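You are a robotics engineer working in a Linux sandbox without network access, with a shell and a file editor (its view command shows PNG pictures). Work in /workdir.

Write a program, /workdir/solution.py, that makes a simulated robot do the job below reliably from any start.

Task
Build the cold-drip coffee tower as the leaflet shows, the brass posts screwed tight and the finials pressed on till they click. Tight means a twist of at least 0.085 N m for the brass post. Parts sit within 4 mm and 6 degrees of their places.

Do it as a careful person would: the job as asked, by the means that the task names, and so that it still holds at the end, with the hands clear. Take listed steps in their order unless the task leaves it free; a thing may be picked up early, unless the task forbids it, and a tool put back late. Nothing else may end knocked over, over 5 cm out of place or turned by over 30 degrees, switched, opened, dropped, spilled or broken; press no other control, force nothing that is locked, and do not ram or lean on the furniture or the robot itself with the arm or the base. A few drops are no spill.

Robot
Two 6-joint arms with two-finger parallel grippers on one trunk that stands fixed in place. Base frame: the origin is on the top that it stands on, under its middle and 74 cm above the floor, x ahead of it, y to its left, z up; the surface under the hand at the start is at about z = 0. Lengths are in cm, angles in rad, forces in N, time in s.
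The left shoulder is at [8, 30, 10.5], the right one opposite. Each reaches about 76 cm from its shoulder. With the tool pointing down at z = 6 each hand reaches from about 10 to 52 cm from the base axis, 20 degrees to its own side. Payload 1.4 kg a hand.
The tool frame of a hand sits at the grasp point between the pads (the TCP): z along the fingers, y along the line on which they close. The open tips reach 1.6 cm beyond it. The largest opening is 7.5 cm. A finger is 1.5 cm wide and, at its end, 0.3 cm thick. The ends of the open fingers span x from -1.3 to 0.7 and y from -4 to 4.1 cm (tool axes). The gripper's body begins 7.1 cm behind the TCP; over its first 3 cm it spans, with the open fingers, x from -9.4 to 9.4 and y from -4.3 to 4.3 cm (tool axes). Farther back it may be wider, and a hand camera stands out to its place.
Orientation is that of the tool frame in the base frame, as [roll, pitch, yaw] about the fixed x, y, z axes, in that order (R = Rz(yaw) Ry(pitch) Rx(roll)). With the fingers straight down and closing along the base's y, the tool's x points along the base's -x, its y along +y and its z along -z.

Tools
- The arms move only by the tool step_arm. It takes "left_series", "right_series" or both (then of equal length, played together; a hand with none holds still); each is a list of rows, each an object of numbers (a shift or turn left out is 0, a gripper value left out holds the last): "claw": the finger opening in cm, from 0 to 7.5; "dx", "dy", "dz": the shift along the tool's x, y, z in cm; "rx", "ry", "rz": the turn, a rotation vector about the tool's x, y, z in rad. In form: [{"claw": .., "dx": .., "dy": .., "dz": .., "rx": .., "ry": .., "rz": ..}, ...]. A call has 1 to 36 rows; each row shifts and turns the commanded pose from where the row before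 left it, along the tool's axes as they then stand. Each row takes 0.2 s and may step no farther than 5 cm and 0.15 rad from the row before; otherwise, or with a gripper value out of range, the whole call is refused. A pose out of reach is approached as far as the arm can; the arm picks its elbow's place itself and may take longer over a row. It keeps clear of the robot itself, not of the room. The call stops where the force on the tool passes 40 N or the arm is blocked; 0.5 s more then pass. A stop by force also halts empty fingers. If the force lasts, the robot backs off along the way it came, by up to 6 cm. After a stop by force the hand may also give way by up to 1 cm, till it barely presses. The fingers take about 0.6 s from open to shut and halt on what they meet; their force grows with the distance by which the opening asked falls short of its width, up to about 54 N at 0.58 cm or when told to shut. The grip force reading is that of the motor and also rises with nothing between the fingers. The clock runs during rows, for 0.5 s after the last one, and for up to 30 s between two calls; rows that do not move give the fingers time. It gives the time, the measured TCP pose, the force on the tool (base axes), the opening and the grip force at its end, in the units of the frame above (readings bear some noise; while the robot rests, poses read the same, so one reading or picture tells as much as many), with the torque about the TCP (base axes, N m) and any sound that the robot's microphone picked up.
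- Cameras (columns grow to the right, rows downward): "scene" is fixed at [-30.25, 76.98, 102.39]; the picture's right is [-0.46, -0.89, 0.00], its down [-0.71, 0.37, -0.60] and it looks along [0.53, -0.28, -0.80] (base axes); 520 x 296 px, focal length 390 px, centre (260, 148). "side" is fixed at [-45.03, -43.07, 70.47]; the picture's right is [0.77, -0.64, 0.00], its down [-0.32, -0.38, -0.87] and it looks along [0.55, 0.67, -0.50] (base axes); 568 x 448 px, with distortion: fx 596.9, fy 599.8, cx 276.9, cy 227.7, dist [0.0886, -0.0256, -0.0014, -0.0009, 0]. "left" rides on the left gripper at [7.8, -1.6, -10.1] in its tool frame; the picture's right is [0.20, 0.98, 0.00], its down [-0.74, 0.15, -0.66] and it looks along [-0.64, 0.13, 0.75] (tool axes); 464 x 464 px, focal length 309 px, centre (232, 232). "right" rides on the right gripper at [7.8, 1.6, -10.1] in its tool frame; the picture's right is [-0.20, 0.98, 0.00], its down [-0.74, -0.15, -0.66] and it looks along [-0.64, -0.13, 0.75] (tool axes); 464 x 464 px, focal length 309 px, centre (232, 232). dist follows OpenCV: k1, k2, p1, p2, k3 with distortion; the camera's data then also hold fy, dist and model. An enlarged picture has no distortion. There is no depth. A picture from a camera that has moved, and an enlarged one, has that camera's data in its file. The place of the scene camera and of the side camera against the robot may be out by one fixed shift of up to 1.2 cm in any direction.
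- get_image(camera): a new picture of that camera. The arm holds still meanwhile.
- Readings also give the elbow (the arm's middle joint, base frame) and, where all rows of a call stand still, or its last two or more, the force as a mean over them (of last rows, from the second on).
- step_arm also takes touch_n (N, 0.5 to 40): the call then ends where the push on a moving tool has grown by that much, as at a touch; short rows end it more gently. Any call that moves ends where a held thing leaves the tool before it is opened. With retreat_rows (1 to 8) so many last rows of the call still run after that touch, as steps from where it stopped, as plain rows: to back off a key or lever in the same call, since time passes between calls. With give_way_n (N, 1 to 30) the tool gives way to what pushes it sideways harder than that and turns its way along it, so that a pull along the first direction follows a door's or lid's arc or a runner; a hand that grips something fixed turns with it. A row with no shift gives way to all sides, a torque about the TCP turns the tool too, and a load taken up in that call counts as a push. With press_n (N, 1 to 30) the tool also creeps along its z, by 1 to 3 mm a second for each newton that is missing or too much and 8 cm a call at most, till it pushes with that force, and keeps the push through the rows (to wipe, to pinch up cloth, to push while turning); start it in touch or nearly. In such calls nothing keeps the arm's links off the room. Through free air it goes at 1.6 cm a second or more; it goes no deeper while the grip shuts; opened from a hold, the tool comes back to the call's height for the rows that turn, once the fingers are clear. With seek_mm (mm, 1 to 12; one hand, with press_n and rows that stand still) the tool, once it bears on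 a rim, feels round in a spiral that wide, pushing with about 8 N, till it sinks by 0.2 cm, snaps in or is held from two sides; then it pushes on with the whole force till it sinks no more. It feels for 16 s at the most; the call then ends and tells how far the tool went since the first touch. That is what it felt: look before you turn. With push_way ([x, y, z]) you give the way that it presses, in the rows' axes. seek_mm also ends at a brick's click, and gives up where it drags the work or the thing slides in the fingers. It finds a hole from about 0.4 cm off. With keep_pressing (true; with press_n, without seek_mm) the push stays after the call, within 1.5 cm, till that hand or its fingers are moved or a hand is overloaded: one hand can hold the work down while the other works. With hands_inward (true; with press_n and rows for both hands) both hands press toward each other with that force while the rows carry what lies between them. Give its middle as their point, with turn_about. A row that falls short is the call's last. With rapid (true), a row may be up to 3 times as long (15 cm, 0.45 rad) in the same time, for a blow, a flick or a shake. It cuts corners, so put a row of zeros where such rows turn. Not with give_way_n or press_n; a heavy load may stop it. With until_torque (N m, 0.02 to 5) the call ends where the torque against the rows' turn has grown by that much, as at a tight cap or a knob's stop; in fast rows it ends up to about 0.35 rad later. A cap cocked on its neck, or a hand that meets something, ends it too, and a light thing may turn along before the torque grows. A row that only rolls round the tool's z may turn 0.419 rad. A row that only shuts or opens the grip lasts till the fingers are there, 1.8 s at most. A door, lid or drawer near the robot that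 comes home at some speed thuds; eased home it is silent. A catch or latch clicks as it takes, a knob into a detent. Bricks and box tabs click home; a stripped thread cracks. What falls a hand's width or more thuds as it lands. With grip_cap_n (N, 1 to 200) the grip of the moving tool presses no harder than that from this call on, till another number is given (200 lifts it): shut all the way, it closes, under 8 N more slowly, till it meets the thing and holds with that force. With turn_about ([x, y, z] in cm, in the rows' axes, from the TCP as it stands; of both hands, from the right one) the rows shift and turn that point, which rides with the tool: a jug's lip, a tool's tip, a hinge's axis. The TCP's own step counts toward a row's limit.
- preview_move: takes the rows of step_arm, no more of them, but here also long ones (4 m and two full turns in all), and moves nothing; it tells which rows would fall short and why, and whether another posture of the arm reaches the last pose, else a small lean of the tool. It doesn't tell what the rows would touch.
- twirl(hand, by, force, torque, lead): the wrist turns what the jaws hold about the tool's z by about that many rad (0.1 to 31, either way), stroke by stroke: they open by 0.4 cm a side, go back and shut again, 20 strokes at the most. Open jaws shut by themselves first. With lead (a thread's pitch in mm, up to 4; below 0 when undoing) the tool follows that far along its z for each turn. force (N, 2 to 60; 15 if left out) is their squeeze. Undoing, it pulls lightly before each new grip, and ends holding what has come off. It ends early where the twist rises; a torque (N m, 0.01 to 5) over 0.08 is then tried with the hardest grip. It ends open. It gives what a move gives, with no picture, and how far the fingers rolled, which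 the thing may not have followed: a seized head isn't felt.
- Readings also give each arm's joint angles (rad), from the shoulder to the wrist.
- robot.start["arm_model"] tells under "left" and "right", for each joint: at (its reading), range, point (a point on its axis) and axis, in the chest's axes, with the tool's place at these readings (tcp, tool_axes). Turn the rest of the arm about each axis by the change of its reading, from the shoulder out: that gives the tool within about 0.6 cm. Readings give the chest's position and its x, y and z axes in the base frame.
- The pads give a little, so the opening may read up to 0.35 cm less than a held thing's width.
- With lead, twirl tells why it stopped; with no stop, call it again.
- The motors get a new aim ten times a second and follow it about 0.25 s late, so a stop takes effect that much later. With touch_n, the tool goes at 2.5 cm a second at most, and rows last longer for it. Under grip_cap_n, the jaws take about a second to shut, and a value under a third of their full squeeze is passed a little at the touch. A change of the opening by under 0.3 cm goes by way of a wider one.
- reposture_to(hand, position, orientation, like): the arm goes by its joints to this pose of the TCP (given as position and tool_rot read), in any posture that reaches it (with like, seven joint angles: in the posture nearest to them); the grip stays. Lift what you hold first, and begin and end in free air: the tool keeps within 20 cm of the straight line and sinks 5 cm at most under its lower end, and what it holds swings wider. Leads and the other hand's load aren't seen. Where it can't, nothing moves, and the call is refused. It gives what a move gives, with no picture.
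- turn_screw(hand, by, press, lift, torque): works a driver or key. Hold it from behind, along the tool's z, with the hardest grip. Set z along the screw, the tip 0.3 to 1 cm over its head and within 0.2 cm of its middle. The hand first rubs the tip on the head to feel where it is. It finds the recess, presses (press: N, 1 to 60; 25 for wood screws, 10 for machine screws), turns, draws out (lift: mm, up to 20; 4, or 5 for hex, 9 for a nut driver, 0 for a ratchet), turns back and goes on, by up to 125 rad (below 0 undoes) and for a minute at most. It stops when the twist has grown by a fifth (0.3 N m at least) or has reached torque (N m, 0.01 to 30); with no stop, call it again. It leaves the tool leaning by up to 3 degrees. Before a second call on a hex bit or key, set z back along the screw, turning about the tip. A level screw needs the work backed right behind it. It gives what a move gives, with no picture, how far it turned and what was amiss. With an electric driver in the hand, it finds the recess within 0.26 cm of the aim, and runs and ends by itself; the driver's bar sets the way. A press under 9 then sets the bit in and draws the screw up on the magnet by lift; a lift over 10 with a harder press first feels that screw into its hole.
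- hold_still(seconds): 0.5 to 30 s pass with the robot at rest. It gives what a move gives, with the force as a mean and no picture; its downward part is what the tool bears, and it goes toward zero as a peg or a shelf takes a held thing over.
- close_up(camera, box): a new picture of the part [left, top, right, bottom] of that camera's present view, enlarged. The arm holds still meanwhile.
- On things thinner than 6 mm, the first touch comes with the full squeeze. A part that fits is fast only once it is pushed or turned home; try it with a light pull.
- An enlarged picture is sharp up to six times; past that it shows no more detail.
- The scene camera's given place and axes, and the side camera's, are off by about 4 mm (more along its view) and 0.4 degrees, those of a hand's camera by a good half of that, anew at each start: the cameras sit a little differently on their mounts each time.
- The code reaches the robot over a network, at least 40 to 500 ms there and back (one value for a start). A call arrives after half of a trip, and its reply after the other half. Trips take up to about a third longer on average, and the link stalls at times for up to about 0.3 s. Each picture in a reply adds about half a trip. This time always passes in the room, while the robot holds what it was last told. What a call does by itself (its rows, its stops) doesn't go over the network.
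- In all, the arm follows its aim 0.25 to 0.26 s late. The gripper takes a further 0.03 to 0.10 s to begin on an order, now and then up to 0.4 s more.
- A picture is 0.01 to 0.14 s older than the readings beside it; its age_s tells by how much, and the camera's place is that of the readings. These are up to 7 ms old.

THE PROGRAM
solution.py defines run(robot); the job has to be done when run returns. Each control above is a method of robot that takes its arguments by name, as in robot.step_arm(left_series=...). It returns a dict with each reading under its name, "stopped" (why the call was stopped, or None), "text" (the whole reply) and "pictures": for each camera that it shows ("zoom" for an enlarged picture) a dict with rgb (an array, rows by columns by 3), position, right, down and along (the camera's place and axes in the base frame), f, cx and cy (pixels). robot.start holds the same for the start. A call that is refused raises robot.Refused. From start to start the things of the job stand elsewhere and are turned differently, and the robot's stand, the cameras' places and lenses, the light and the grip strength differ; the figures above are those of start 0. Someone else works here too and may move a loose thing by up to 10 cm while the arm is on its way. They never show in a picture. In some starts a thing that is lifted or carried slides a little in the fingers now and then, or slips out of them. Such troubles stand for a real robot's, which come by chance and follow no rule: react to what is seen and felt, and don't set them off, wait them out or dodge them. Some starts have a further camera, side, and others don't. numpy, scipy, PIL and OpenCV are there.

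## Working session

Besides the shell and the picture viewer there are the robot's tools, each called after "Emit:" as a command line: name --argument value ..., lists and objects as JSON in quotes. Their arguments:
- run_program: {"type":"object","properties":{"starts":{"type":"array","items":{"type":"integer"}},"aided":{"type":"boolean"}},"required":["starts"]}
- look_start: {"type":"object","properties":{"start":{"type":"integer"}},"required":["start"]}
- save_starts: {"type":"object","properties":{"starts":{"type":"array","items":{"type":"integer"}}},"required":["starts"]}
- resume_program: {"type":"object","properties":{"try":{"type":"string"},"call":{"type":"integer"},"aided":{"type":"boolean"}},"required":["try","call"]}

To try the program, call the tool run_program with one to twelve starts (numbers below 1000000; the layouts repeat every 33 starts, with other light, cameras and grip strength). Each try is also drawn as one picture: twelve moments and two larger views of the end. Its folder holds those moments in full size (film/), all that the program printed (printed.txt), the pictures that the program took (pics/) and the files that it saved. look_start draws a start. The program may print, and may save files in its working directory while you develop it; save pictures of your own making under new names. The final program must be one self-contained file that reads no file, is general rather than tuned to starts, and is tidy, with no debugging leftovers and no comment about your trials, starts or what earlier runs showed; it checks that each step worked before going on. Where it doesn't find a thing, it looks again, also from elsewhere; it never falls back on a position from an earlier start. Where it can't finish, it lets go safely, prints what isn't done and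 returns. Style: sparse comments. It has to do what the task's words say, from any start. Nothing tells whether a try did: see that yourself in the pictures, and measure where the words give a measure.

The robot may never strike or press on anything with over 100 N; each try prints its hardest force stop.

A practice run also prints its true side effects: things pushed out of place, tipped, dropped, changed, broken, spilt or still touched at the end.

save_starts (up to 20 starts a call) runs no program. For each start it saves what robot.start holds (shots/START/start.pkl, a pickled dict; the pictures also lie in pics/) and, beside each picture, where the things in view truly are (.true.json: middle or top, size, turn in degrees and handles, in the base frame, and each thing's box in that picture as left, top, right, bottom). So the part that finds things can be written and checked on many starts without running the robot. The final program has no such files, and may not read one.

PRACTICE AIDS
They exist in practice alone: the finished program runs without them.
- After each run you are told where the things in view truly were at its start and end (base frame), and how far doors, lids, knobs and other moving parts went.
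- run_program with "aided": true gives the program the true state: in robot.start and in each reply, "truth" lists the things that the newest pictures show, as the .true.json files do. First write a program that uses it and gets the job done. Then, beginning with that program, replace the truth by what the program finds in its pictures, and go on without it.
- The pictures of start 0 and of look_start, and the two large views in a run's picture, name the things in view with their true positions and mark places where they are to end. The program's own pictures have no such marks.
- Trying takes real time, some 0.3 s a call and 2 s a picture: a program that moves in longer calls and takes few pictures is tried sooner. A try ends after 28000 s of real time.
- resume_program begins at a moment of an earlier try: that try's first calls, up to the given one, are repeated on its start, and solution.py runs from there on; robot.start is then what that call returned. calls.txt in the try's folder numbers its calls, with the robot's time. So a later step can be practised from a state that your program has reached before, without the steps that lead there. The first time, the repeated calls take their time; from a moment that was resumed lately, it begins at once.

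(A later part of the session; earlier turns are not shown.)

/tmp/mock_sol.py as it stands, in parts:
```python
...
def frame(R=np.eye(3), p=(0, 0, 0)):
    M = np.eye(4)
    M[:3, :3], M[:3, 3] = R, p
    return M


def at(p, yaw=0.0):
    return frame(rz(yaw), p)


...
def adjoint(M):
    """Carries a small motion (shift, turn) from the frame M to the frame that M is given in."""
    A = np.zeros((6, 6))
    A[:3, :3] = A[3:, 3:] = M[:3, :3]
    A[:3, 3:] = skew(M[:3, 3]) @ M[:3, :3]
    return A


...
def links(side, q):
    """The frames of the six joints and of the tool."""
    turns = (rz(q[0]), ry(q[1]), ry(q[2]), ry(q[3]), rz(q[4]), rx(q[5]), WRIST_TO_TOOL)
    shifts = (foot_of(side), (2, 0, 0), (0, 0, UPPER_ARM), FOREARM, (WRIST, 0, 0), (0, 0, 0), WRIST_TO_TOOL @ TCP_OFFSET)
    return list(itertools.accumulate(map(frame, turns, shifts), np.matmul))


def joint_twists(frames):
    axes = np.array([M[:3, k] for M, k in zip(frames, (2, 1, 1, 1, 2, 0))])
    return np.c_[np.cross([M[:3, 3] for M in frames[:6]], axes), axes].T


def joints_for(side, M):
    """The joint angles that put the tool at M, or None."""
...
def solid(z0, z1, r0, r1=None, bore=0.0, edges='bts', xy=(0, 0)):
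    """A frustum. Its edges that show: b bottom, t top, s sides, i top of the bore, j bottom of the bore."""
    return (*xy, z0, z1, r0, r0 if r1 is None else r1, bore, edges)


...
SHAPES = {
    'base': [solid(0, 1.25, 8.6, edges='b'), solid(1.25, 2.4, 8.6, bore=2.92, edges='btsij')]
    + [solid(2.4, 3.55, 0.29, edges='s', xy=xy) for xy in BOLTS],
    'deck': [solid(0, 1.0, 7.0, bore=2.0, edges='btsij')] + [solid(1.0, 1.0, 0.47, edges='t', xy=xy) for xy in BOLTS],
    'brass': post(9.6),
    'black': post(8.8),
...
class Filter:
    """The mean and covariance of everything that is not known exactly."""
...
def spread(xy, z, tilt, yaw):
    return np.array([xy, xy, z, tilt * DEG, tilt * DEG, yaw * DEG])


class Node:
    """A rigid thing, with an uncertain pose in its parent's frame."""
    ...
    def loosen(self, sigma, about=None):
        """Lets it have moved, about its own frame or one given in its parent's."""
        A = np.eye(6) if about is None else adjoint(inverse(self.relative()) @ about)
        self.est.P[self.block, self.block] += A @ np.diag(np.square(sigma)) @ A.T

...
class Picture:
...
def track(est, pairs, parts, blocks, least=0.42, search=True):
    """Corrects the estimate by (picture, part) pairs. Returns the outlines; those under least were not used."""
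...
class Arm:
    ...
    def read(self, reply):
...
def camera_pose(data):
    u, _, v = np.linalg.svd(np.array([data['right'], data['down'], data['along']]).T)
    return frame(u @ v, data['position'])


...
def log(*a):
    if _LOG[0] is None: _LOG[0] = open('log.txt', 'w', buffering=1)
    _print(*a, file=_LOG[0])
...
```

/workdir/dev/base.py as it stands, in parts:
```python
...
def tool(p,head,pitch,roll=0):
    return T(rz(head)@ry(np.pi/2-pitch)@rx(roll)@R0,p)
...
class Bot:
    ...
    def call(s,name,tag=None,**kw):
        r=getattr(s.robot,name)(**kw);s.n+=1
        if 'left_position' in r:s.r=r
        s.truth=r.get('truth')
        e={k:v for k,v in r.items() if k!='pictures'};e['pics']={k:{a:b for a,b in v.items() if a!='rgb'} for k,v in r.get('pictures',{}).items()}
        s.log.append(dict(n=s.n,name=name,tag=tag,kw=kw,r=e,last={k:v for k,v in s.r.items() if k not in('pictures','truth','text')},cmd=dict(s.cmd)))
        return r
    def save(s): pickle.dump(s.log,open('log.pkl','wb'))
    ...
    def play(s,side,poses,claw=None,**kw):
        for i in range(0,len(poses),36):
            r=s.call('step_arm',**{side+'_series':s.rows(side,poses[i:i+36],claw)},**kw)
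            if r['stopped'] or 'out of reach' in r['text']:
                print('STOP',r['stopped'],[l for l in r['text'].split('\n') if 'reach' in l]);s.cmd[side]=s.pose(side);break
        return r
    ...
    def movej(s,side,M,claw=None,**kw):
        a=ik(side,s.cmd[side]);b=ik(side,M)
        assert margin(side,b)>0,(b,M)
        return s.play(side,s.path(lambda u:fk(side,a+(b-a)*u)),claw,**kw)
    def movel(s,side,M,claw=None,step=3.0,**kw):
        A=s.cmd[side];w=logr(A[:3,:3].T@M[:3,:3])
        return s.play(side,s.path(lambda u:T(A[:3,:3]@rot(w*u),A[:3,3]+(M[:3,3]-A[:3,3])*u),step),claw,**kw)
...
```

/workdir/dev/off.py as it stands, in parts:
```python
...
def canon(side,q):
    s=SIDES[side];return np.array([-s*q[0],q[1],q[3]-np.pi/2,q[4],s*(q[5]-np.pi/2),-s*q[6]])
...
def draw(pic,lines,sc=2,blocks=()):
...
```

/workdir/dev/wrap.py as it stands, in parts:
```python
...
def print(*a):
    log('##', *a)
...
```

```bash
cd /workdir; df -h . | tail -1; ls -la runs/017_start0/ck00.pkl; du -sh runs/017_start0; cat > my/sh1.py <<'EOF'
exec(open('/workdir/dev/off.py').read())
def load(f):
    d=json.load(open(f+'.json'));d['rgb']=cv2.imread(f+'.png')[:,:,::-1].copy();return d
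P='/workdir/runs/017_start0/pics/'
ims=[]
for f,pos in (('031_left',(41.6,37,9.4)),('047_left',(42,37,2.7)),('049_left',(42,37,2.7)),('044_left',(42,37,2.7))):
    d=load(P+f);res=[]
    for sh in np.arange(8.8,9.71,0.1):
        SHAPES['brass']=[solid(0,sh,0.85),solid(sh,11.37,0.4,edges='bs'),solid(11.37,11.8,0.4,0.23,edges='ts')]
        best=None
        for dz in (-0.4,0,0.4):
            est=Filter();cam=Node(est,'camera',camera_pose(d),spread(.2,.2,2,2));pic=Picture(cam,d);n=Node(est,'brass',at(np.array(pos)+[0,0,dz]),spread(.6,.6,3,0))
            L=track(est,[(pic,n)],[n],[])
            for k in range(2):
                n.loosen(spread(.1,.1,1,0));L=track(est,[(pic,n)],[n],[],search=False)
            if L and (not best or L[0].quality>best[0]): best=(L[0].quality,sh,draw(pic,L,3),L[0].uv)
        res.append(best)
    print(f,' '.join('%.1f:%.2f'%(r[1],r[0]) for r in res))
    q,sh,im,uv=max(res,key=lambda r:r[0]);c=np.clip((uv.min(0)+uv.max(0))/2*3,[250,400],1392-np.array([250,400])).astype(int);ims.append(im[c[1]-400:c[1]+400,c[0]-250:c[0]+250])
cv2.imwrite('/workdir/my/a.png',np.hstack(ims))
EOF
python my/sh1.py
```

```text
/dev/vda        252G  2.9G   79G   4% /
-rw-r--r-- 1 agent agent 21293419 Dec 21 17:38 runs/017_start0/ck00.pkl
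53M	runs/017_start0
031_left 8.8:0.65 8.9:0.69 9.0:0.71 9.1:0.72 9.2:0.74 9.3:0.71 9.4:0.70 9.5:0.67 9.6:0.68 9.7:0.67
047_left 8.8:0.70 8.9:0.71 9.0:0.72 9.1:0.75 9.2:0.75 9.3:0.70 9.4:0.62 9.5:0.59 9.6:0.64 9.7:0.63
049_left 8.8:0.74 8.9:0.75 9.0:0.76 9.1:0.78 9.2:0.80 9.3:0.77 9.4:0.74 9.5:0.75 9.6:0.73 9.7:0.73
044_left 8.8:0.73 8.9:0.77 9.0:0.76 9.1:0.79 9.2:0.82 9.3:0.79 9.4:0.77 9.5:0.76 9.6:0.74 9.7:0.74
```

View /workdir/my/a.png

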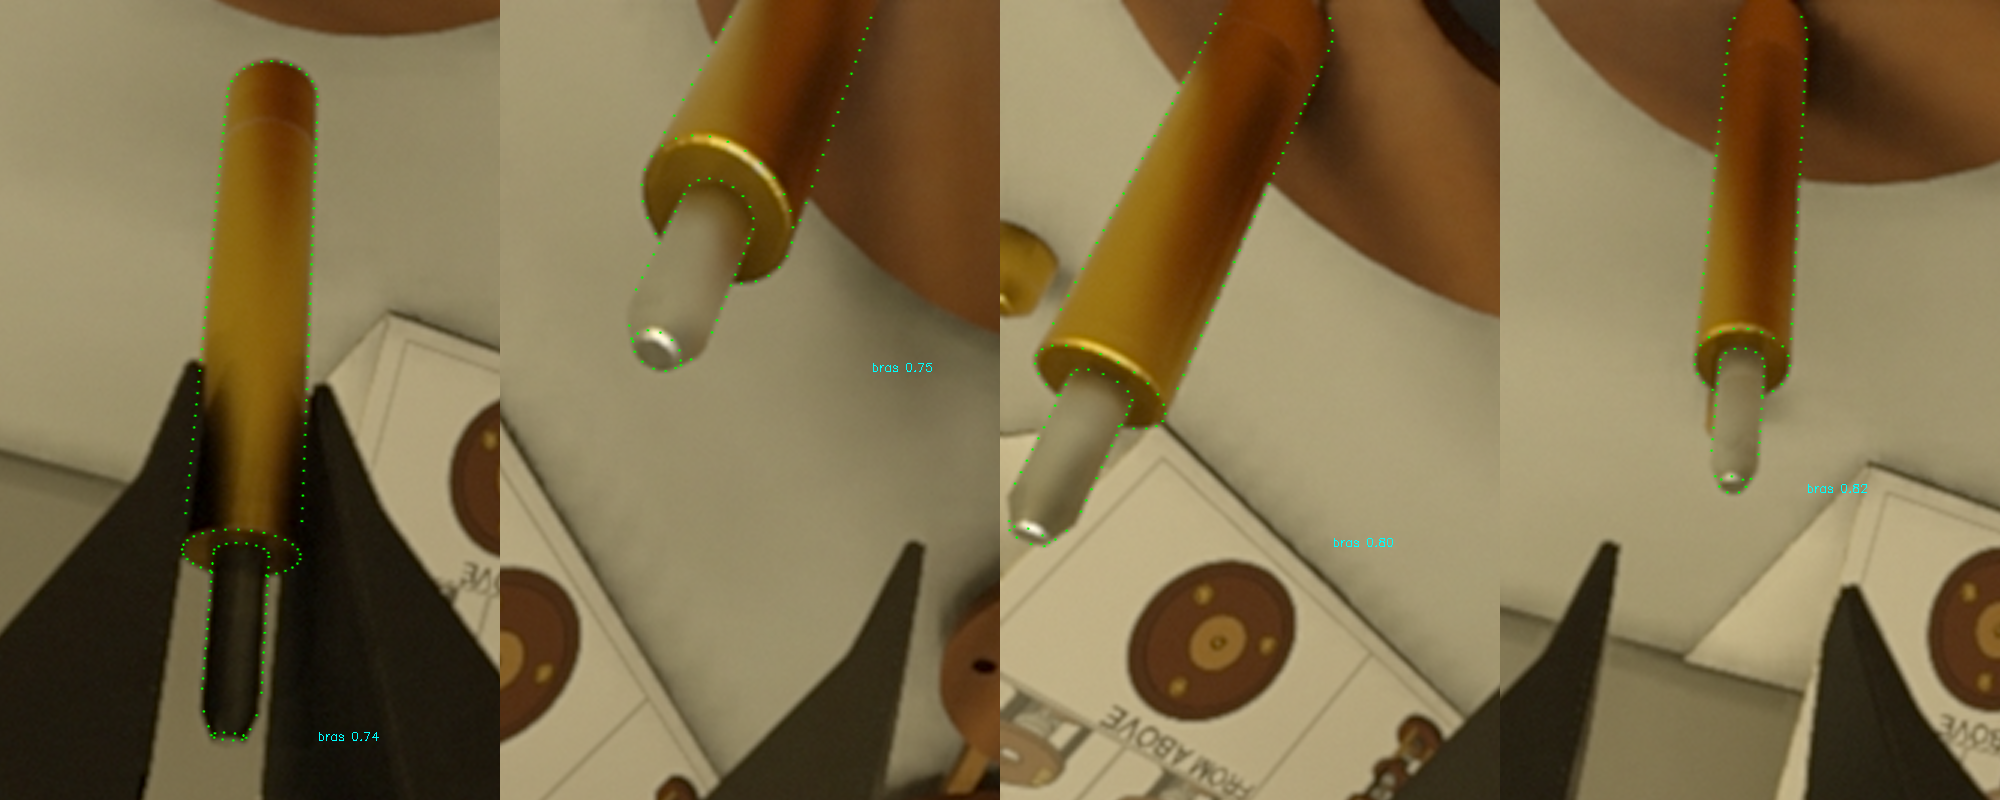

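```bash
cd /workdir; sed -i 's/extra = \[l for l in r\[.text.\].split(.\\n.) if l and not l.startswith((/extra = [l for l in r["text"].split("\\n") if l and "joints allow" not in l and not l.startswith((/' dev/wrap.py; grep -n "joints allow" dev/wrap.py | cut -c1-100; f() { sed 's/ *\(left\|right\) joints allow.*//' $1 | cut -c1-${2:-170}; }; f runs/017_start4/log.txt | sed -n '37,135p'
```

```text
38:                extra = [l for l in r["text"].split("\n") if l and "joints allow" not in l and no
STEP 0 brass call 30 t 47.3 cpu 15
 > plan  Place(brass [42.   -2.88  2.74]) 
 < plan [Station(left brass h-19 lean22 cost0.3 at [23.19 15.67  0.65]) .. Station(left brass h-41 lean22 cost1.0 at [42.   -2.88  2.74])]  cpu1.4
 > take Station(left brass h-19 lean22 cost0.3 at [23.19 15.67  0.65])
   31 t51 step l n6 claw 4.1  [23.01, 15.54, 17.44] F [-0.5, -0.2, 1.2] Tz -0.03 w 4.1 0.1
   32 look left f309 cpu0.3 baseB:0.81/95 deckL:0.79/73 deckL:0.82/91 lidL:0.69/57 narroL:0.70/97 filteL:0.84/19 brassL:0.63/93 brassL:0.69/90 brassL:0.65/97 blackL:0.65/
   33 t54 step l n8   [22.88, 15.28, 8.91] F [0.4, 0.3, 2.5] Tz -0.03 w 4.1 0.2
   34 t55 step l n1 claw 0.0 {'grip_cap_n': 200} [22.9, 15.25, 8.88] F [-0.8, 3.2, 0.4] Tz -0.05 w 1.61 54.9
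   35 t58 step l n7   [23.06, 15.42, 17.3] F [-2.4, 0.8, -4.0] Tz 0.01 w 1.61 55.6
 > set_down Station(left brass h-41 lean22 cost1.0 at [42.   -2.88  2.73])
   36 t61 step r n12   [25.29, -37.15, 22.38] F [0.5, -0.4, 0.1] Tz 0.03 w 7.49 0.1
   37 t63 step l n9   [41.94, -2.41, 17.85] F [-4.8, 3.5, -4.7] Tz 0.04 w 1.61 54.9
   38 look left f309 cpu0.3 baseB:0.94/17 lidL:0.65/100 narroL:0.66/51 wideL:0.73/100 filteL:0.73/72 brassH:0.73/69 
      held est-true [ 0.45 -0.24 -0.12] tilt est 1.0 true 3 true [42.0, -2.7, 15.6]
   39 t66 step l n5   [41.21, -2.53, 13.49] F [5.5, -3.9, 0.3] Tz -0.05 w 1.61 55.3
 > line_up Station(left brass h-41 lean26 cost1.0 at [42.01 -2.91  2.73]) 1.27 [0. 0.]
   40 t68 step l n5   [41.28, -2.62, 12.12] F [4.5, -4.5, 1.4] Tz 0.04 w 1.61 55.5
   41 look left f772 cpu0.2 baseB:0.53/24 narroL:0.68/17 brassH:0.73/30 
      held est-true [ 0.44 -0.13 -0.14] tilt est 0.5 true 3 true [41.5, -2.7, 9.7]
   42 t69 step l n2   [41.44, -2.76, 12.5] F [-1.5, 1.9, -4.0] Tz -0.05 w 1.61 55.1
   43 look left f776 cpu0.2 baseB:0.56/25 narroL:0.69/21 brassH:0.73/30 
      held est-true [ 0.42 -0.12 -0.19] tilt est 0.2 true 4 true [41.7, -2.9, 10.1]
   44 t71 step l n2   [41.35, -2.65, 12.44] F [2.9, -3.8, 0.1] Tz -0.02 w 1.61 55.0
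   45 look left f772 cpu0.3 baseB:0.56/24 narroL:0.69/18 brassH:0.74/30 
      held est-true [ 0.42 -0.15 -0.17] tilt est 0.4 true 3 true [41.6, -2.7, 10.0]
   46 t73 step l n2   [41.34, -2.58, 12.27] F [2.4, -2.2, -0.7] Tz 0.02 w 1.61 55.0
   47 look left f772 cpu0.2 baseB:0.54/24 narroL:0.66/17 brassH:0.72/30 
      held est-true [ 0.41 -0.21 -0.23] tilt est 0.3 true 3 true [41.5, -2.7, 9.9]
 < line_up None off [-0.12  0.06  1.07] tilt 0.3 cpu1.0
 > lower Station(left brass h-41 lean26 cost1.0 at [42.01 -2.96  2.69]) 0 [0. 0.]
   48 t75 step l n5   [41.28, -2.51, 11.74] F [1.6, -2.5, 7.6] Tz -0.04 w 1.61 55.2
 < lower False off [-0.15  0.18  0.59] tilt 0.3 cpu0.0
 > wiggle Station(left brass h-41 lean26 cost1.0 at [42.01 -2.96  2.69]) [0. 0.]
   49 t81 step l n28   [41.5, -2.62, 11.54] F [-4.7, 4.1, -3.4] Tz 0.0 w 1.61 55.3
 < wiggle None off [ 0.03 -0.04  0.41] tilt 0.2 cpu0.1
 > lower Station(left brass h-41 lean26 cost1.0 at [42.01 -2.96  2.69]) 0 [0. 0.]
   50 t83 step l n5   [41.5, -2.64, 11.2] F [2.2, -1.4, 0.8] Tz -0.03 w 1.61 55.2
 < lower True off [ 0.   -0.04  0.03] tilt 0.1 cpu0.0
   51 t84 step l n1 claw 3.3  [41.59, -2.76, 11.24] F [2.0, -1.5, 1.6] Tz -0.01 w 3.3 0.0
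   52 t86 step l n6   [41.84, -2.71, 18.4] F [-5.7, 3.6, -2.4] Tz 0.01 w 3.3 0.1
 > confirm left Part(brass [42.01 -2.95  2.69] tilt 0.3) Place(brass [42.01 -2.96  2.69])
   53 look left f309 cpu0.2 baseB:0.97/13 lidL:0.65/100 narroL:0.60/82 wideL:0.73/100 filteL:0.74/62 brassB:0.73/89 
 > peek  [[42.31 -3.17  7.86]] [1.] 40
   54 t89 step l n9   [29.54, 5.95, 17.02] F [2.5, -3.2, 2.2] Tz -0.01 w 3.3 0.1
   55 look left f309 cpu0.3 baseB:0.79/59 deckL:0.83/72 deckL:0.84/100 narroL:0.59/86 brassL:0.54/23 brassB:0.69/90 
 > peek  [[42.21 -3.07  8.06]] [1.] 40
   56 t94 step l n18   [31.91, 9.86, 14.8] F [-3.5, 2.1, -3.0] Tz 0.03 w 3.3 0.0
   57 look left f309 cpu0.5 baseB:0.85/83 deckL:0.91/21 collaL:0.72/74 lidL:0.70/83 beakeL:0.74/51 narroL:0.53/40 wideL:0.74/60 filteL:0.71/14 finiaL:0.85/100 brassL:0.73
## the brass does not sit in its place; trying again
 > plan  Place(brass [42.02 -2.89  2.7 ]) 
 < plan [Station(right brass h48 lean28 cost0.8 at [42.08 -2.98  2.28]) .. Station(right brass h37 lean28 cost0.8 at [42.02 -2.89  2.7 ])]  cpu0.7
 > take Station(right brass h48 lean28 cost0.8 at [42.08 -2.98  2.28])
   58 t100 step l n18   [29.52, 33.97, 21.77] F [2.9, 0.5, 1.7] Tz -0.05 w 3.3 0.0
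   59 t104 step r n13 claw 3.3  [41.55, -2.31, 17.89] F [-3.6, -2.1, -2.0] Tz -0.05 w 3.31 0.0
   60 look right f309 cpu0.2 baseB:0.96/12 deckL:0.91/77 deckL:0.90/78 narroL:0.72/100 brassL:0.81/86 
   61 t106 step r n7   [41.37, -2.38, 11.12] F [4.2, 3.1, 1.2] Tz 0.02 w 3.31 0.0
   62 t108 step r n1 claw 0.0 {'grip_cap_n': 200} [41.42, -2.37, 11.12] F [4.3, 2.2, 0.2] Tz 0.03 w 1.59 54.8
   63 t110 step r n6   [41.75, -2.64, 17.97] F [-4.8, -2.9, -4.0] Tz -0.01 w 1.61 55.0
 > set_down Station(right brass h19 lean28 cost0.8 at [42.03 -2.88  2.7 ])
   64 t112 step r n10   [41.05, -2.12, 17.82] F [5.2, 2.2, 0.5] Tz 0.03 w 1.61 54.6
   65 look right f309 cpu0.3 baseB:0.63/16 deckL:0.88/20 narroL:0.67/100 brassH:0.74/71 
      held est-true [-0.03 -0.02 -0.1 ] tilt est 3.2 true 2 true [41.9, -2.7, 15.4]
   66 t115 step r n5   [41.26, -2.44, 13.58] F [3.2, 2.6, 1.0] Tz -0.04 w 1.61 55.1
 > line_up Station(right brass h19 lean24 cost0.8 at [42.01 -2.92  2.69]) 1.27 [0. 0.]
   67 t116 step r n5   [41.3, -2.41, 12.15] F [4.9, 4.2, 0.6] Tz -0.01 w 1.61 54.7
   68 look right f772 cpu0.3 baseB:0.44/16 narroL:0.55/17 brassH:0.86/29 
      held est-true [ 0.   -0.   -0.14] tilt est 0.6 true 2 true [41.9, -3.0, 9.7]
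   69 t118 step r n2   [41.23, -2.06, 12.59] F [-2.8, -2.8, -3.3] Tz -0.03 w 1.61 55.2
   70 look right f772 cpu0.3 baseB:0.44/15 narroL:0.53/17 brassH:0.81/29 
      held est-true [ 0.06  0.01 -0.17] tilt est 0.2 true 1 true [41.9, -2.9, 10.2]
 < line_up None off [-0.05  0.04  1.44] tilt 0.2 cpu0.6
 > lower Station(right brass h19 lean24 cost0.8 at [42.03 -2.92  2.69]) 0 [0. 0.]
   71 t121 step r n6   [41.17, -2.32, 11.71] F [-0.3, 1.2, 10.7] Tz -0.09 w 1.61 55.0
 < lower False off [-0.22 -0.13  0.6 ] tilt 0.3 cpu0.0
 > wiggle Station(right brass h19 lean24 cost0.8 at [42.03 -2.92  2.69]) [0. 0.]
   72 t127 step r n28   [41.51, -2.17, 11.76] F [-4.7, -3.3, 2.4] Tz -0.04 w 1.61 55.6
 < wiggle None off [0.18 0.14 0.66] tilt 0.6 cpu0.0
 > lower Station(right brass h19 lean24 cost0.8 at [42.03 -2.92  2.69]) 0 [0. 0.]
   73 t129 step r n5   [41.44, -2.21, 11.66] F [-4.4, -2.8, 8.4] Tz -0.08 w 1.61 55.0
 < lower False off [0.17 0.16 0.56] tilt 1.0 cpu0.0
 > line_up Station(right brass h19 lean24 cost0.8 at [42.03 -2.92  2.69]) 1.27 [0. 0.]
   74 t130 step r n4   [41.4, -2.29, 12.37] F [-4.5, -3.2, -2.3] Tz -0.02 w 1.61 55.2
   75 look right f772 cpu0.3 baseB:0.44/14 narroL:0.57/17 brassH:0.87/29 
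      held est-true [ 0.05 -0.03 -0.14] tilt est 0.5 true 1 true [42.0, -2.9, 10.0]
 < line_up None off [0.05 0.03 1.27] tilt 0.5 cpu0.3
 > lower Station(right brass h19 lean24 cost0.8 at [42.04 -2.92  2.69]) 0 [0. 0.]
   76 t133 step r n6   [41.16, -2.22, 11.71] F [-1.4, -1.1, 11.3] Tz -0.05 w 1.61 55.0
 < lower False off [-0.12 -0.18  0.62] tilt 0.3 cpu0.0
 > wiggle Station(right brass h19 lean24 cost0.8 at [42.04 -2.92  2.69]) [0. 0.]
   77 t140 step r n28   [41.53, -2.19, 11.76] F [-5.6, -4.0, 2.1] Tz -0.02 w 1.61 55.3
 < wiggle None off [0.22 0.08 0.67] tilt 0.6 cpu0.0
 > lower Station(right brass h19 lean24 cost0.8 at [42.04 -2.92  2.69]) 0 [0. 0.]
   78 t141 step r n5   [41.37, -2.11, 11.67] F [-0.6, 0.3, 15.2] Tz 0.03 w 1.61 54.6
 < lower False off [0.24 0.08 0.6 ] tilt 0.9 cpu0.0
 > line_up Station(right brass h19 lean24 cost0.8 at [42.04 -2.92  2.69]) 1.27 [0.13 0.04]
   79 t143 step r n4   [41.44, -2.13, 12.44] F [-4.7, -2.8, -3.3] Tz -0.01 w 1.61 55.1
   80 look right f772 cpu0.3 baseB:0.49/15 narroL:0.57/16 brassH:0.83/29 
      held est-true [ 0.08  0.   -0.18] tilt est 0.5 true 1 true [42.0, -2.8, 10.1]
   81 t145 step r n2   [41.4, -2.04, 12.47] F [-1.7, -3.2, -2.1] Tz 0.04 w 1.61 54.7
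```

```bash
cd /workdir; ls runs/01[0126]_start0/; cat > my/k1.py <<'EOF'
exec(open('/workdir/dev/off.py').read())
for run in ('010_start0','011_start0','016_start0'):
    L=pickle.load(open(f'/workdir/runs/{run}/log.pkl','rb'));rows=[]
    for e in L:
        r=e['r']
        if 'left_position' not in r or r['stopped'] or e['name']!='step_arm' or set(e['kw'])-{'left_series'}: continue
        M=frame(Rotation.from_euler('xyz',r['left_tool_rot']).as_matrix(),r['left_position']);q=canon('left',r['left_joint angles']);qc=joints_for('left',e['cmd']['left'])
        if qc is None: continue
        J=adjoint(at(-M[:3,3]))@joint_twists(links('left',q));J[:3]/=100
        tau=J.T@np.r_[r['left_contact_force'],r['left_wrist_torque']]
        rows.append(np.r_[(q-qc)*1e3,tau,r['left_contact_force']])
    rows=np.array(rows);print(run,len(rows))
    for x in rows[np.argsort(-np.abs(rows[:,-1]))[:10]]: print(x[:6].round(1),x[6:12].round(2),x[12:])
    ok=np.abs(rows[:,:6]).max(1)<150
    print('K',[round(float(np.polyfit(rows[ok,j]*1e-3,rows[ok,6+j],1)[0]),1) for j in range(6)],'corr',[round(float(np.corrcoef(rows[ok,j],rows[ok,6+j])[0,1]),2) for j in range(6)])
EOF
python my/k1.py
```

```text
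runs/010_start0/:
calls.txt
film.png
log.pkl
printed.txt
solution.py

runs/011_start0/:
calls.txt
film.png
log.pkl
printed.txt
solution.py

runs/012_start0/:
calls.txt
film.png
log.pkl
printed.txt
solution.py

runs/016_start0/:
calls.txt
film
film.png
log.pkl
pics
printed.txt
solution.py
010_start0 38
[-4.6  5.1 -0.1 -8.6 -3.8 -3. ] [0.17 0.69 1.35 0.31 0.07 0.04] [-2.1 -1.  -4.1]
[ 0.1 -1.5  5.7 -9.7 -1.8 -1.3] [-0.01  0.85  1.46  0.57 -0.03 -0.01] [-3.  -0.3 -3.5]
[-0.5  0.5  2.  -5.   3.3 12.4] [-0.1   0.76  1.85  1.01  0.01  0.02] [-4.8 -0.6 -3.3]
[-6.6  1.3 -4.6  5.7  3.2  2. ] [-0.09 -0.39 -1.06 -0.36 -0.04  0.03] [1.8 1.5 3.1]
[ 1.6 -5.8  5.1 -9.9 -6.8 10. ] [0.13 0.59 1.52 0.86 0.03 0.08] [-4.2  0.3 -3. ]
[-1.1 -3.1  3.9  4.6 -5.4 11.1] [0.09 0.7  1.61 0.87 0.05 0.05] [-4.1  0.1 -2.9]
[  2.1 -10.6  13.4 -17.4  -6.8  -8.5] [ 0.22  0.43  1.19  0.54  0.05 -0.03] [-3.  -0.2 -2.8]
[-0.1 -1.   5.2 -4.9 -2.6 13.4] [0.16 0.63 1.03 0.34 0.11 0.05] [-2.1  0.5 -2.7]
[ 1.4  1.   0.4 -7.9 -3.5 -6.2] [ 0.03  0.57  1.46  0.8  -0.03 -0.03] [-3.9 -0.3 -2.6]
[-1.1 -1.7  2.6 -1.5 -0.2 -3.2] [-0.12  0.62  1.79  1.13 -0.07  0.03] [-5.  -0.7 -2.6]
K [0.6, -6.5, 99.2, -21.4, 0.2, 3.8] corr [0.01, -0.06, 0.4, -0.26, 0.01, 0.55]
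011_start0 12
[  0.8 -20.3 -14.2  35.1   1.3 -10.4] [-0.02 -7.22 -6.49  0.42 -0.03 -0.04] [ 2.2  0.  27.3]
[ -0.6  -9.4 -11.6  20.6   4.8 -10.4] [ 0.09 -4.49 -4.5  -0.13  0.   -0.04] [ 3.2  0.4 17.2]
[ -3.1  -3.    5.9 -19.5   2.2   2.3] [0.42 0.83 1.47 0.56 0.3  0.11] [-3.3  1.4 -3.8]
[ -0.8   2.9  -5.4   9.    6.8 -10.4] [-0.22 -0.73 -0.83 -0.09 -0.13 -0.06] [ 1.  -0.8  2.9]
[-0.2 -0.3  1.8  4.1 -5.7  6.6] [ 0.31 -0.47 -1.04 -0.47 -0.07  0.08] [2.5 1.4 2. ]
[-2.2 -7.9  5.9  0.3  6.9 -6.1] [ 0.16 -0.32 -0.13  0.22  0.12  0.01] [-0.5  0.5  1.4]
[ -3.8  -4.3   3.4   1.4   6.8 -14.4] [-0.03 -0.22 -0.09  0.11  0.05 -0.03] [-0.3 -0.2  0.8]
[-1.6 -4.5  6.7 -3.   6.6  8. ] [-0.07 -0.08 -0.69 -0.5  -0.03  0.03] [2.5 0.1 0.8]
[ 0.8 -5.3  3.8  7.1 -3.7  9.6] [-0.13  0.17  0.52  0.29 -0.27  0.04] [-1.5 -0.4 -0.8]
[ 0.8 -1.3  3.8  6.1 -3.7  9.6] [ 0.08  0.21  1.38  1.09 -0.21  0.04] [-4.7  0.  -0.7]
K [-44.2, 298.9, 277.9, -0.5, 18.5, 3.9] corr [-0.41, 0.8, 0.83, -0.01, 0.54, 0.73]
016_start0 147
[  0.   -5.2   5.1 -10.5 -10.8  -7. ] [-0.39  0.89  1.9   1.1  -0.27 -0.14] [-4.3 -1.8 -3.8]
[  0.   -3.2   5.1 -11.5 -11.8  -9. ] [-0.21  0.82  1.79  1.03 -0.16 -0.05] [-4.1 -0.9 -3.6]
[ 2.   3.8 -5.9 12.5 -6.8 -3. ] [-0.2  -0.78 -1.55 -0.81 -0.17 -0.1 ] [ 3.2 -0.8  3.4]
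[ -2.    0.8   0.1  -9.5  -5.8 -13. ] [-0.13  0.8   1.63  0.93 -0.1  -0.02] [-3.5 -0.5 -3.3]
[  1.   -6.2   7.1 -12.5  -3.8  -8. ] [-0.21  0.77  1.61  0.9  -0.19 -0.1 ] [-3.5 -0.9 -3.3]
[-1.   3.8 -0.9  9.5  7.2 11. ] [-0.02 -0.73 -1.55 -0.86  0.05  0.05] [3.4 0.1 3.2]
[ 2.   3.8 -2.9  5.5  4.2  8. ] [ 0.06 -0.75 -1.49 -0.82  0.14  0.05] [3.2 0.5 3.1]
[  3.5  -0.7  -0.4  -9.  -11.3  -0.5] [ 0.23  0.67  1.59  0.95  0.06 -0.02] [-3.9  0.4 -3.1]
[-0.  -1.2  4.1  0.5  2.2  4. ] [0.17 0.71 1.27 0.63 0.12 0.06] [-2.4  0.6 -2.9]
[ -2.   -5.2   6.1 -13.5  -8.8  -9. ] [-0.36  0.58  1.63  1.06 -0.24 -0.12] [-4.3 -1.5 -2.9]
K [5.5, -31.8, 125.6, -53.5, 12.2, 6.2] corr [0.06, -0.42, 0.57, -0.75, 0.72, 0.78]
```

```bash
cd /workdir; cat > dev/exp5.py <<'EOF'
def run(robot):
    b=Bot(robot);s='right';rng=np.random.default_rng(1)
    b.call('step_arm',right_series=[{'claw':0}])
    for lean,p in ((0,(34,-30)),(0.4,(38,-30)),(0.75,(44,-30))):
        b.movej(s,tool((*p,8),0,lean));z=3.5
        while True:
            r=b.movel(s,tool((*p,z),0,lean),step=1.0)
            if r['right_contact_force'][2]>12 or z<-2: break
            z-=0.35
        z-=0.3
        for d in [(0,0,0),(0,0,-.4),(.6,0,-.4),(1.2,0,-.4),(0,0,-.4),(-.6,0,-.4),(-1.2,0,-.4),(0,0,-.4),(0,.6,-.4),(0,1.2,-.4),(0,0,-.4),(0,-.6,-.4),(0,-1.2,-.4),(0,0,-.4),(0,0,0),(0,0,.4),(0,0,1.5)]:
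            b.play(s,[tool(np.array((*p,z))+d,0,lean)]*4)
            b.log[-1]['tag']=(lean,d)
    b.movel(s,tool((44,-30,10),0,0.75));b.save()
EOF
cat dev/base.py dev/exp5.py > solution.py
```

```text
(no output)
```

Emit:
run_program --starts '[0]' --aided true

```text
start 0: the program ran to its end; ended at 111 s after 81 calls; force stops 12, the hardest at 65 N; side effects: none; picture: runs/018_start0/film.png
truly, at the start (base frame, cm): tall glass beaker middle [45.0, 17.7, 3.7], turned -52.0 degrees; beaker collar middle [9.2, 7.0, 0.9], turned -1.0 degrees; narrow coffee glass middle [24.2, -3.6, 3.3], turned 74.0 degrees; stemmed steel filter middle [36.9, -0.5, 1.9], turned -89.0 degrees; steel drip spreader middle [26.6, 19.1, 0.9], turned -132.0 degrees; wide water glass middle [34.6, 8.7, 3.6], turned -28.0 degrees; wooden water lid middle [20.7, 29.1, 0.9], turned 51.0 degrees; brass drip valve middle [13.1, 60.9, 5.8], turned -75.0 degrees; round deck middle [36.1, 60.1, 1.9], turned -111.0 degrees; round deck middle [42.1, 76.0, 1.9], turned -111.0 degrees; black post middle [14.9, 43.3, 6.3], turned -75.0 degrees; black post middle [13.5, 48.6, 6.3], turned -75.0 degrees; black post middle [12.1, 53.9, 6.3], turned -75.0 degrees; brass post middle [20.3, 44.8, 6.7], turned -75.0 degrees; brass finial middle [35.5, 25.3, 1.1], turned -102.0 degrees; brass post middle [18.9, 50.1, 6.7], turned -75.0 degrees
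truly, at the end (base frame, cm): tall glass beaker middle [45.0, 17.7, 3.7], turned -52.0 degrees; beaker collar middle [9.2, 7.0, 0.9], turned -1.0 degrees; narrow coffee glass middle [24.2, -3.6, 3.3], turned 74.0 degrees; stemmed steel filter middle [36.9, -0.5, 1.9], turned -89.0 degrees; steel drip spreader middle [26.6, 19.1, 0.9], turned -132.0 degrees; wide water glass middle [34.6, 8.7, 3.6], turned -28.0 degrees; wooden water lid middle [20.7, 29.1, 0.9], turned 51.0 degrees; brass drip valve middle [13.1, 60.9, 5.8], turned -75.0 degrees; round deck middle [36.1, 60.1, 1.9], turned -111.0 degrees; round deck middle [42.1, 76.0, 1.9], turned -111.0 degrees; black post middle [14.9, 43.3, 6.3], turned -75.0 degrees; black post middle [13.5, 48.6, 6.3], turned -75.0 degrees; black post middle [12.1, 53.9, 6.3], turned -75.0 degrees; brass post middle [20.3, 44.8, 6.7], turned -75.0 degrees; brass finial middle [35.5, 25.3, 1.1], turned -102.0 degrees; brass post middle [18.9, 50.1, 6.7], turned -75.0 degrees
STOP stopped in row 3 (right hand): the force on the tool passed its limit at 47 N (the readings are from after the stop); the commanded pose is now the measured one []
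STOP stopped in row 2 (right hand): the force on the tool passed its limit at 65 N (the readings are from after the stop); the commanded pose is now the measured one []
STOP stopped in row 2 (right hand): the force on the tool passed its limit at 46 N (the readings are from after the stop); the commanded pose is now the measured one []
STOP stopped in row 3 (right hand): the force on the tool passed its limit at 47 N (the readings are from after the stop); the commanded pose is now the measured one []
STOP stopped in row 3 (right hand): the force on the tool passed its limit at 46 N (the readings are from after the stop); the commanded pose is now the measured one []
STOP stopped in row 3 (right hand): the force on the tool passed its limit at 46 N (the readings are from after the stop); the commanded pose is now the measured one []
STOP stopped in row 3 (right hand): the force on the tool passed its limit at 47 N (the readings are from after the stop); the commanded pose is now the measured one []
STOP stopped in row 3 (right hand): the force on the tool passed its limit at 58 N (the readings are from after the stop); the commanded pose is now the measured one []
STOP stopped in row 3 (right hand): the force on the tool passed its limit at 48 N (the readings are from after the stop); the commanded pose is now the measured one []
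STOP stopped in row 3 (right hand): the force on the tool passed its limit at 50 N (the readings are from after the stop); the commanded pose is now the measured one []
STOP stopped in row 3 (right hand): the force on the tool passed its limit at 48 N (the readings are from after the stop); the commanded pose is now the measured one []
STOP stopped in row 4 (right hand): the force on the tool passed its limit at 41 N (the readings are from after the stop); the commanded pose is now the measured one []
```

```bash
cd /workdir; cat > my/k2.py <<'EOF'
exec(open('/workdir/dev/off.py').read())
L=pickle.load(open(f'/workdir/runs/018_start0/log.pkl','rb'));rows=[];s='right'
for e in L:
    r=e['r']
    if not e['tag']: continue
    M=frame(Rotation.from_euler('xyz',r[s+'_tool_rot']).as_matrix(),r[s+'_position']);q=canon(s,r[s+'_joint angles']);qc=joints_for(s,e['cmd'][s])
    J=adjoint(at(-M[:3,3]))@joint_twists(links(s,q));J[:3]/=100
    tau=J.T@np.r_[r[s+'_contact_force'],r[s+'_wrist_torque']]
    rows.append(np.r_[(q-qc)*1e3,tau]);print(e['tag'],np.round((q-qc)*1e3),tau.round(2),r[s+'_contact_force'],M[:3,3],r['stopped'] or '')
rows=np.array(rows)
print('K',[round(float(np.polyfit(rows[:,j]*1e-3,rows[:,6+j],1)[0]),1) for j in range(6)],'corr',[round(float(np.corrcoef(rows[:,j],rows[:,6+j])[0,1]),2) for j in range(6)])
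EOF
python my/k2.py
```

```text
(0, (0, 0, 0)) [  2. -15. -11.  26.   5.   7.] [ 0.01 -5.46 -4.71  0.26  0.06  0.02] [2.9, 0.1, 20.3] [ 33.9  -29.84   1.46] 
(0, (0, 0, -0.4)) [  2. -23. -11.  37.   5.   7.] [ 0.07 -7.35 -6.43  0.35  0.11  0.03] [4.3, 0.3, 27.6] [ 33.66 -29.84   1.3 ] 
(0, (0.6, 0, -0.4)) [  0. -23.  -7.  52.   5.   7.] [ 0.15 -6.74 -4.81  1.19  0.1   0.08] [0.4, 0.7, 26.0] [ 33.79 -29.9    1.33] 
(0, (1.2, 0, -0.4)) [  0. -22.  -7.  69.   5.   7.] [ 0.66 -6.96 -4.51  1.38  0.37  0.09] [-1.1, 2.3, 26.1] [ 33.99 -29.89   1.42] 
(0, (0, 0, -0.4)) [  0. -19. -12.  41.   5.   7.] [ 0.27 -7.07 -6.2   0.27  0.24  0.12] [4.2, 1.2, 26.3] [ 33.69 -29.89   1.31] 
(0, (-0.6, 0, -0.4)) [  0. -24. -12.  20.   5.   7.] [ 0.07 -7.2  -6.3   0.26  0.05  0.06] [3.6, 0.4, 27.0] [ 33.61 -29.9    1.29] 
(0, (-1.2, 0, -0.4)) [  0. -22. -15.   0.   5.   7.] [ 0.08 -7.45 -6.78 -0.04  0.09  0.02] [4.1, 0.3, 27.6] [ 33.51 -29.84   1.19] 
(0, (0, 0, -0.4)) [  2. -24.  -9.  36.   5.   7.] [ 0.06 -6.37 -4.9   0.83  0.09  0.07] [1.2, 0.4, 24.5] [ 33.69 -29.83   1.33] 
(0, (0, 0.6, -0.4)) [ -3. -24. -14.  39.  -9.  -9.] [-0.29 -6.44 -4.78  0.99 -0.19 -0.04] [0.6, -1.0, 24.9] [ 33.78 -29.64   1.35] 
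(0, (0, 1.2, -0.4)) [ -2. -24.  -8.  37. -35. -21.] [-0.97 -6.48 -5.6   0.34 -0.74 -0.28] [3.6, -3.7, 24.3] [ 33.69 -29.55   1.3 ] 
(0, (0, 0, -0.4)) [  3. -23.  -9.  36.  -2.   9.] [ 0.36 -6.92 -5.52  0.71  0.14  0.06] [2.0, 1.3, 26.3] [ 33.66 -29.88   1.3 ] 
(0, (0, -0.6, -0.4)) [  5. -24.  -9.  36.  21.  19.] [ 0.38 -6.84 -5.42  0.76  0.29  0.1 ] [1.9, 1.4, 26.1] [ 33.7  -30.     1.33] 
(0, (0, -1.2, -0.4)) [  6. -22. -10.  37.  47.  32.] [ 0.99 -6.92 -5.48  0.8   0.75  0.23] [2.1, 3.6, 26.5] [ 33.68 -30.08   1.26] 
(0, (0, 0, -0.4)) [ -2. -21. -11.  39.  16.   0.] [-0.05 -7.52 -6.34  0.51  0.06  0.06] [3.5, 0.0, 28.3] [ 33.68 -29.8    1.25] 
(0, (0, 0, 0)) [ -2. -17.  -8.  24.  16.   0.] [ 0.02 -5.99 -5.24  0.22  0.09  0.02] [3.4, 0.1, 22.2] [ 33.85 -29.8    1.41] 
(0, (0, 0, 0.4)) [  0. -10.  -4.  12.  14.   0.] [-0.16 -2.84 -1.7   0.82 -0.01  0.01] [-1.2, -0.5, 11.5] [ 33.93 -29.78   1.5 ] 
(0, (0, 0, 1.5)) [-2.  4.  5. -9.  7.  0.] [-0.37  0.44  0.1  -0.29 -0.18 -0.02] [0.8, -1.2, -2.0] [ 34.05 -29.94   2.03] 
(0.4, (0, 0, 0)) [  2. -17.  -8.  29.   5.   0.] [-0.14 -5.94 -4.18  0.13 -0.03 -0.01] [-4.9, -0.5, 21.8] [ 37.78 -29.85   1.36] 
(0.4, (0, 0, -0.4)) [  0. -21.  -7.  33.   5.   0.] [-0.38 -6.99 -4.82  0.17 -0.15 -0.07] [-6.0, -1.3, 25.7] [ 37.67 -29.9    1.01] 
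(0.4, (0.6, 0, -0.4)) [  2. -25.  -7.  56.   5.   0.] [-0.23 -7.34 -3.8   1.22 -0.07  0.01] [-10.6, -0.7, 28.1] [ 37.72 -29.89   1.  ] 
(0.4, (1.2, 0, -0.4)) [  2. -28.  -7.  81.   5.   0.] [-0.01 -8.41 -4.48  1.32  0.03  0.01] [-11.1, -0.1, 31.7] [ 37.78 -29.84   1.01] 
(0.4, (0, 0, -0.4)) [  0. -20. -10.  37.   5.   0.] [-0.09 -7.06 -4.78  0.29  0.04  0.02] [-6.4, -0.3, 26.2] [ 37.68 -29.88   1.04] 
(0.4, (-0.6, 0, -0.4)) [  2. -20.  -8.  10.   5.   0.] [-0.28 -6.5  -4.72 -0.09 -0.08  0.02] [-5.2, -0.8, 23.7] [ 37.62 -29.85   1.11] 
(0.4, (-1.2, 0, -0.4)) [  2. -16. -11. -11.   5.   0.] [-0.04 -6.54 -4.98 -0.31 -0.01 -0.03] [-4.8, -0.2, 23.7] [ 37.61 -29.86   1.18] 
(0.4, (0, 0, -0.4)) [  0. -23.  -5.  32.   5.   0.] [-0.16 -6.84 -3.82  0.85 -0.03  0.01] [-9.3, -0.5, 26.0] [ 37.67 -29.9    1.03] 
(0.4, (0, 0.6, -0.4)) [ -3. -23.  -7.  32.  -9. -16.] [-0.67 -6.38 -3.6   0.72 -0.41 -0.14] [-8.5, -2.3, 24.0] [ 37.68 -29.71   1.05] 
(0.4, (0, 1.2, -0.4)) [ -3. -22.  -7.  35. -34. -28.] [-0.75 -5.96 -3.56  0.61 -0.6  -0.25] [-7.1, -2.7, 22.6] [ 37.67 -29.62   1.09] 
(0.4, (0, 0, -0.4)) [  0. -21. -10.  35.   2.   3.] [ 0.27 -6.38 -3.65  0.71  0.11  0.04] [-8.3, 0.9, 24.0] [ 37.67 -29.99   1.04] 
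(0.4, (0, -0.6, -0.4)) [  1. -18. -12.  39.  24.  19.] [ 0.55 -6.83 -3.36  1.22  0.42  0.18] [-10.8, 2.0, 26.4] [ 37.69 -30.1    1.01] 
(0.4, (0, -1.2, -0.4)) [  4. -19. -11.  39.  45.  32.] [ 1.09 -7.18 -4.06  0.84  0.81  0.24] [-9.3, 3.6, 27.1] [ 37.68 -30.17   1.03] 
(0.4, (0, 0, -0.4)) [ -2. -20. -10.  39.  12.  -2.] [-0.12 -7.5  -5.27  0.13  0.    0.  ] [-6.1, -0.4, 27.5] [ 37.67 -29.84   1.02] 
(0.4, (0, 0, 0)) [ -3. -19.  -6.  27.  12.  -2.] [-0.17 -5.58 -2.95  0.83 -0.03  0.01] [-8.3, -0.5, 21.2] [ 37.79 -29.91   1.33] 
(0.4, (0, 0, 0.4)) [ -2. -11.  -1.  13.  12.  -2.] [-0.23 -3.   -1.34  0.62 -0.09 -0.04] [-5.4, -0.8, 11.5] [ 37.82 -29.87   1.43] 
(0.4, (0, 0, 1.5)) [-5.  4.  2. -9. 11. -2.] [-0.03  0.88  1.09  0.36  0.01  0.01] [-1.0, -0.1, -2.7] [ 38.08 -30.01   2.1 ] 
(0.75, (0, 0, 0)) [  0. -16. -12.  44.   7.  -2.] [ 0.1  -6.96 -2.29  0.22  0.07  0.01] [-15.3, 0.2, 24.0] [ 43.69 -29.94   0.81] 
(0.75, (0, 0, -0.4)) [ -2. -37. -13.  50.   5.  -3.] [ 0.29 -3.97 -0.2   0.79  0.14  0.01] [-13.0, 0.7, 14.6] [ 43.82 -29.96   1.13] stopped in row 3 (right hand): the force on the tool passed its limit at 47 N (the readings are from after the stop); the commanded pose is now the measured one
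(0.75, (0.6, 0, -0.4)) [ -2. -54.   2.  61.   5.  -3.] [ 0.   -3.46 -2.13 -0.52 -0.   -0.01] [-4.0, 0.0, 10.9] [ 43.82 -29.96   1.11] stopped in row 2 (right hand): the force on the tool passed its limit at 65 N (the readings are from after the stop); the commanded pose is now the measured one
(0.75, (1.2, 0, -0.4)) [  0. -72.  11.  79.   4.  -5.] [-0.04 -2.75 -1.49 -0.24  0.01 -0.01] [-3.9, -0.2, 8.9] [ 43.86 -29.94   1.2 ] stopped in row 2 (right hand): the force on the tool passed its limit at 46 N (the readings are from after the stop); the commanded pose is now the measured one
(0.75, (0, 0, -0.4)) [  0. -32. -29.  74.   5.  -3.] [ 0.24 -2.14  0.36  0.71  0.13  0.04] [-8.7, 0.6, 8.1] [ 43.86 -29.95   1.2 ] stopped in row 3 (right hand): the force on the tool passed its limit at 47 N (the readings are from after the stop); the commanded pose is now the measured one
(0.75, (-0.6, 0, -0.4)) [ -2. -13.  -9.  14.   5.  -5.] [-0.18 -9.17 -3.46 -0.25 -0.   -0.01] [-18.7, -0.6, 31.2] [ 43.64 -29.99   0.64] 
(0.75, (-1.2, 0, -0.4)) [  0.  -8.  -9. -22.   5.  -5.] [ 0.04 -6.54 -2.81 -0.51  0.05  0.03] [-12.4, 0.1, 21.8] [ 43.67 -29.95   0.83] 
(0.75, (0, 0, -0.4)) [ -2. -46.  15.   8.   5.  -3.] [ 0.17 -4.88 -2.18 -0.33  0.06  0.02] [-8.9, 0.5, 16.2] [ 43.79 -29.97   1.11] stopped in row 3 (right hand): the force on the tool passed its limit at 46 N (the readings are from after the stop); the commanded pose is now the measured one
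(0.75, (0, 0.6, -0.4)) [-13. -44.   6.  18.  -3. -18.] [ 0.19 -3.26 -0.4   0.43  0.03 -0.01] [-9.9, 0.5, 11.7] [ 43.82 -30.     1.14] stopped in row 3 (right hand): the force on the tool passed its limit at 46 N (the readings are from after the stop); the commanded pose is now the measured one
(0.75, (0, 1.2, -0.4)) [-17. -44.   5.  24. -25. -32.] [ 0.31 -4.06 -1.25  0.1   0.02  0.02] [-9.5, 0.9, 14.0] [ 43.82 -29.98   1.11] stopped in row 3 (right hand): the force on the tool passed its limit at 47 N (the readings are from after the stop); the commanded pose is now the measured one
(0.75, (0, 0, -0.4)) [ 10. -41.  -5.  36. -19.  -3.] [ 0.13 -4.47 -1.4   0.12  0.09  0.02] [-10.3, 0.2, 15.3] [ 43.83 -29.92   1.13] stopped in row 3 (right hand): the force on the tool passed its limit at 58 N (the readings are from after the stop); the commanded pose is now the measured one
(0.75, (0, -0.6, -0.4)) [ 18. -39.  -5.  36. -12.  13.] [ 0.13 -4.56 -0.89  0.4   0.11 -0.05] [-12.5, 0.1, 15.9] [ 43.84 -30.03   1.13] stopped in row 3 (right hand): the force on the tool passed its limit at 48 N (the readings are from after the stop); the commanded pose is now the measured one
(0.75, (0, -1.2, -0.4)) [ 14. -40.  -5.  36.  25.  27.] [-0.09 -4.16 -0.23  0.74  0.11 -0.  ] [-13.6, -0.3, 15.1] [ 43.82 -30.09   1.12] stopped in row 3 (right hand): the force on the tool passed its limit at 50 N (the readings are from after the stop); the commanded pose is now the measured one
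(0.75, (0, 0, -0.4)) [-12. -39.  -6.  38.  25.  -2.] [ 0.31 -4.43 -0.23  0.78  0.15  0.03] [-14.5, 0.9, 16.0] [ 43.82 -30.04   1.12] stopped in row 3 (right hand): the force on the tool passed its limit at 48 N (the readings are from after the stop); the commanded pose is now the measured one
(0.75, (0, 0, 0)) [ -5. -28.   1.  21.  16.  -2.] [-0.1  -4.26 -0.29  0.73 -0.01 -0.06] [-13.7, -0.4, 15.4] [ 43.82 -29.97   1.12] stopped in row 4 (right hand): the force on the tool passed its limit at 41 N (the readings are from after the stop); the commanded pose is now the measured one
(0.75, (0, 0, 0.4)) [ 2. -5.  3.  9. -2. -2.] [-0.02 -5.91 -0.64  0.87  0.03 -0.05] [-17.9, -0.3, 21.2] [ 43.77 -29.95   0.78] 
(0.75, (0, 0, 1.5)) [  0.  12.  11. -21.  -2.  -2.] [0.19 0.53 0.68 0.27 0.08 0.02] [-0.7, 0.5, -1.5] [ 43.92 -30.01   1.39] 
K [8.3, 8.1, 142.8, 9.7, 12.5, 5.3] corr [0.12, 0.05, 0.49, 0.46, 0.76, 0.73]
```

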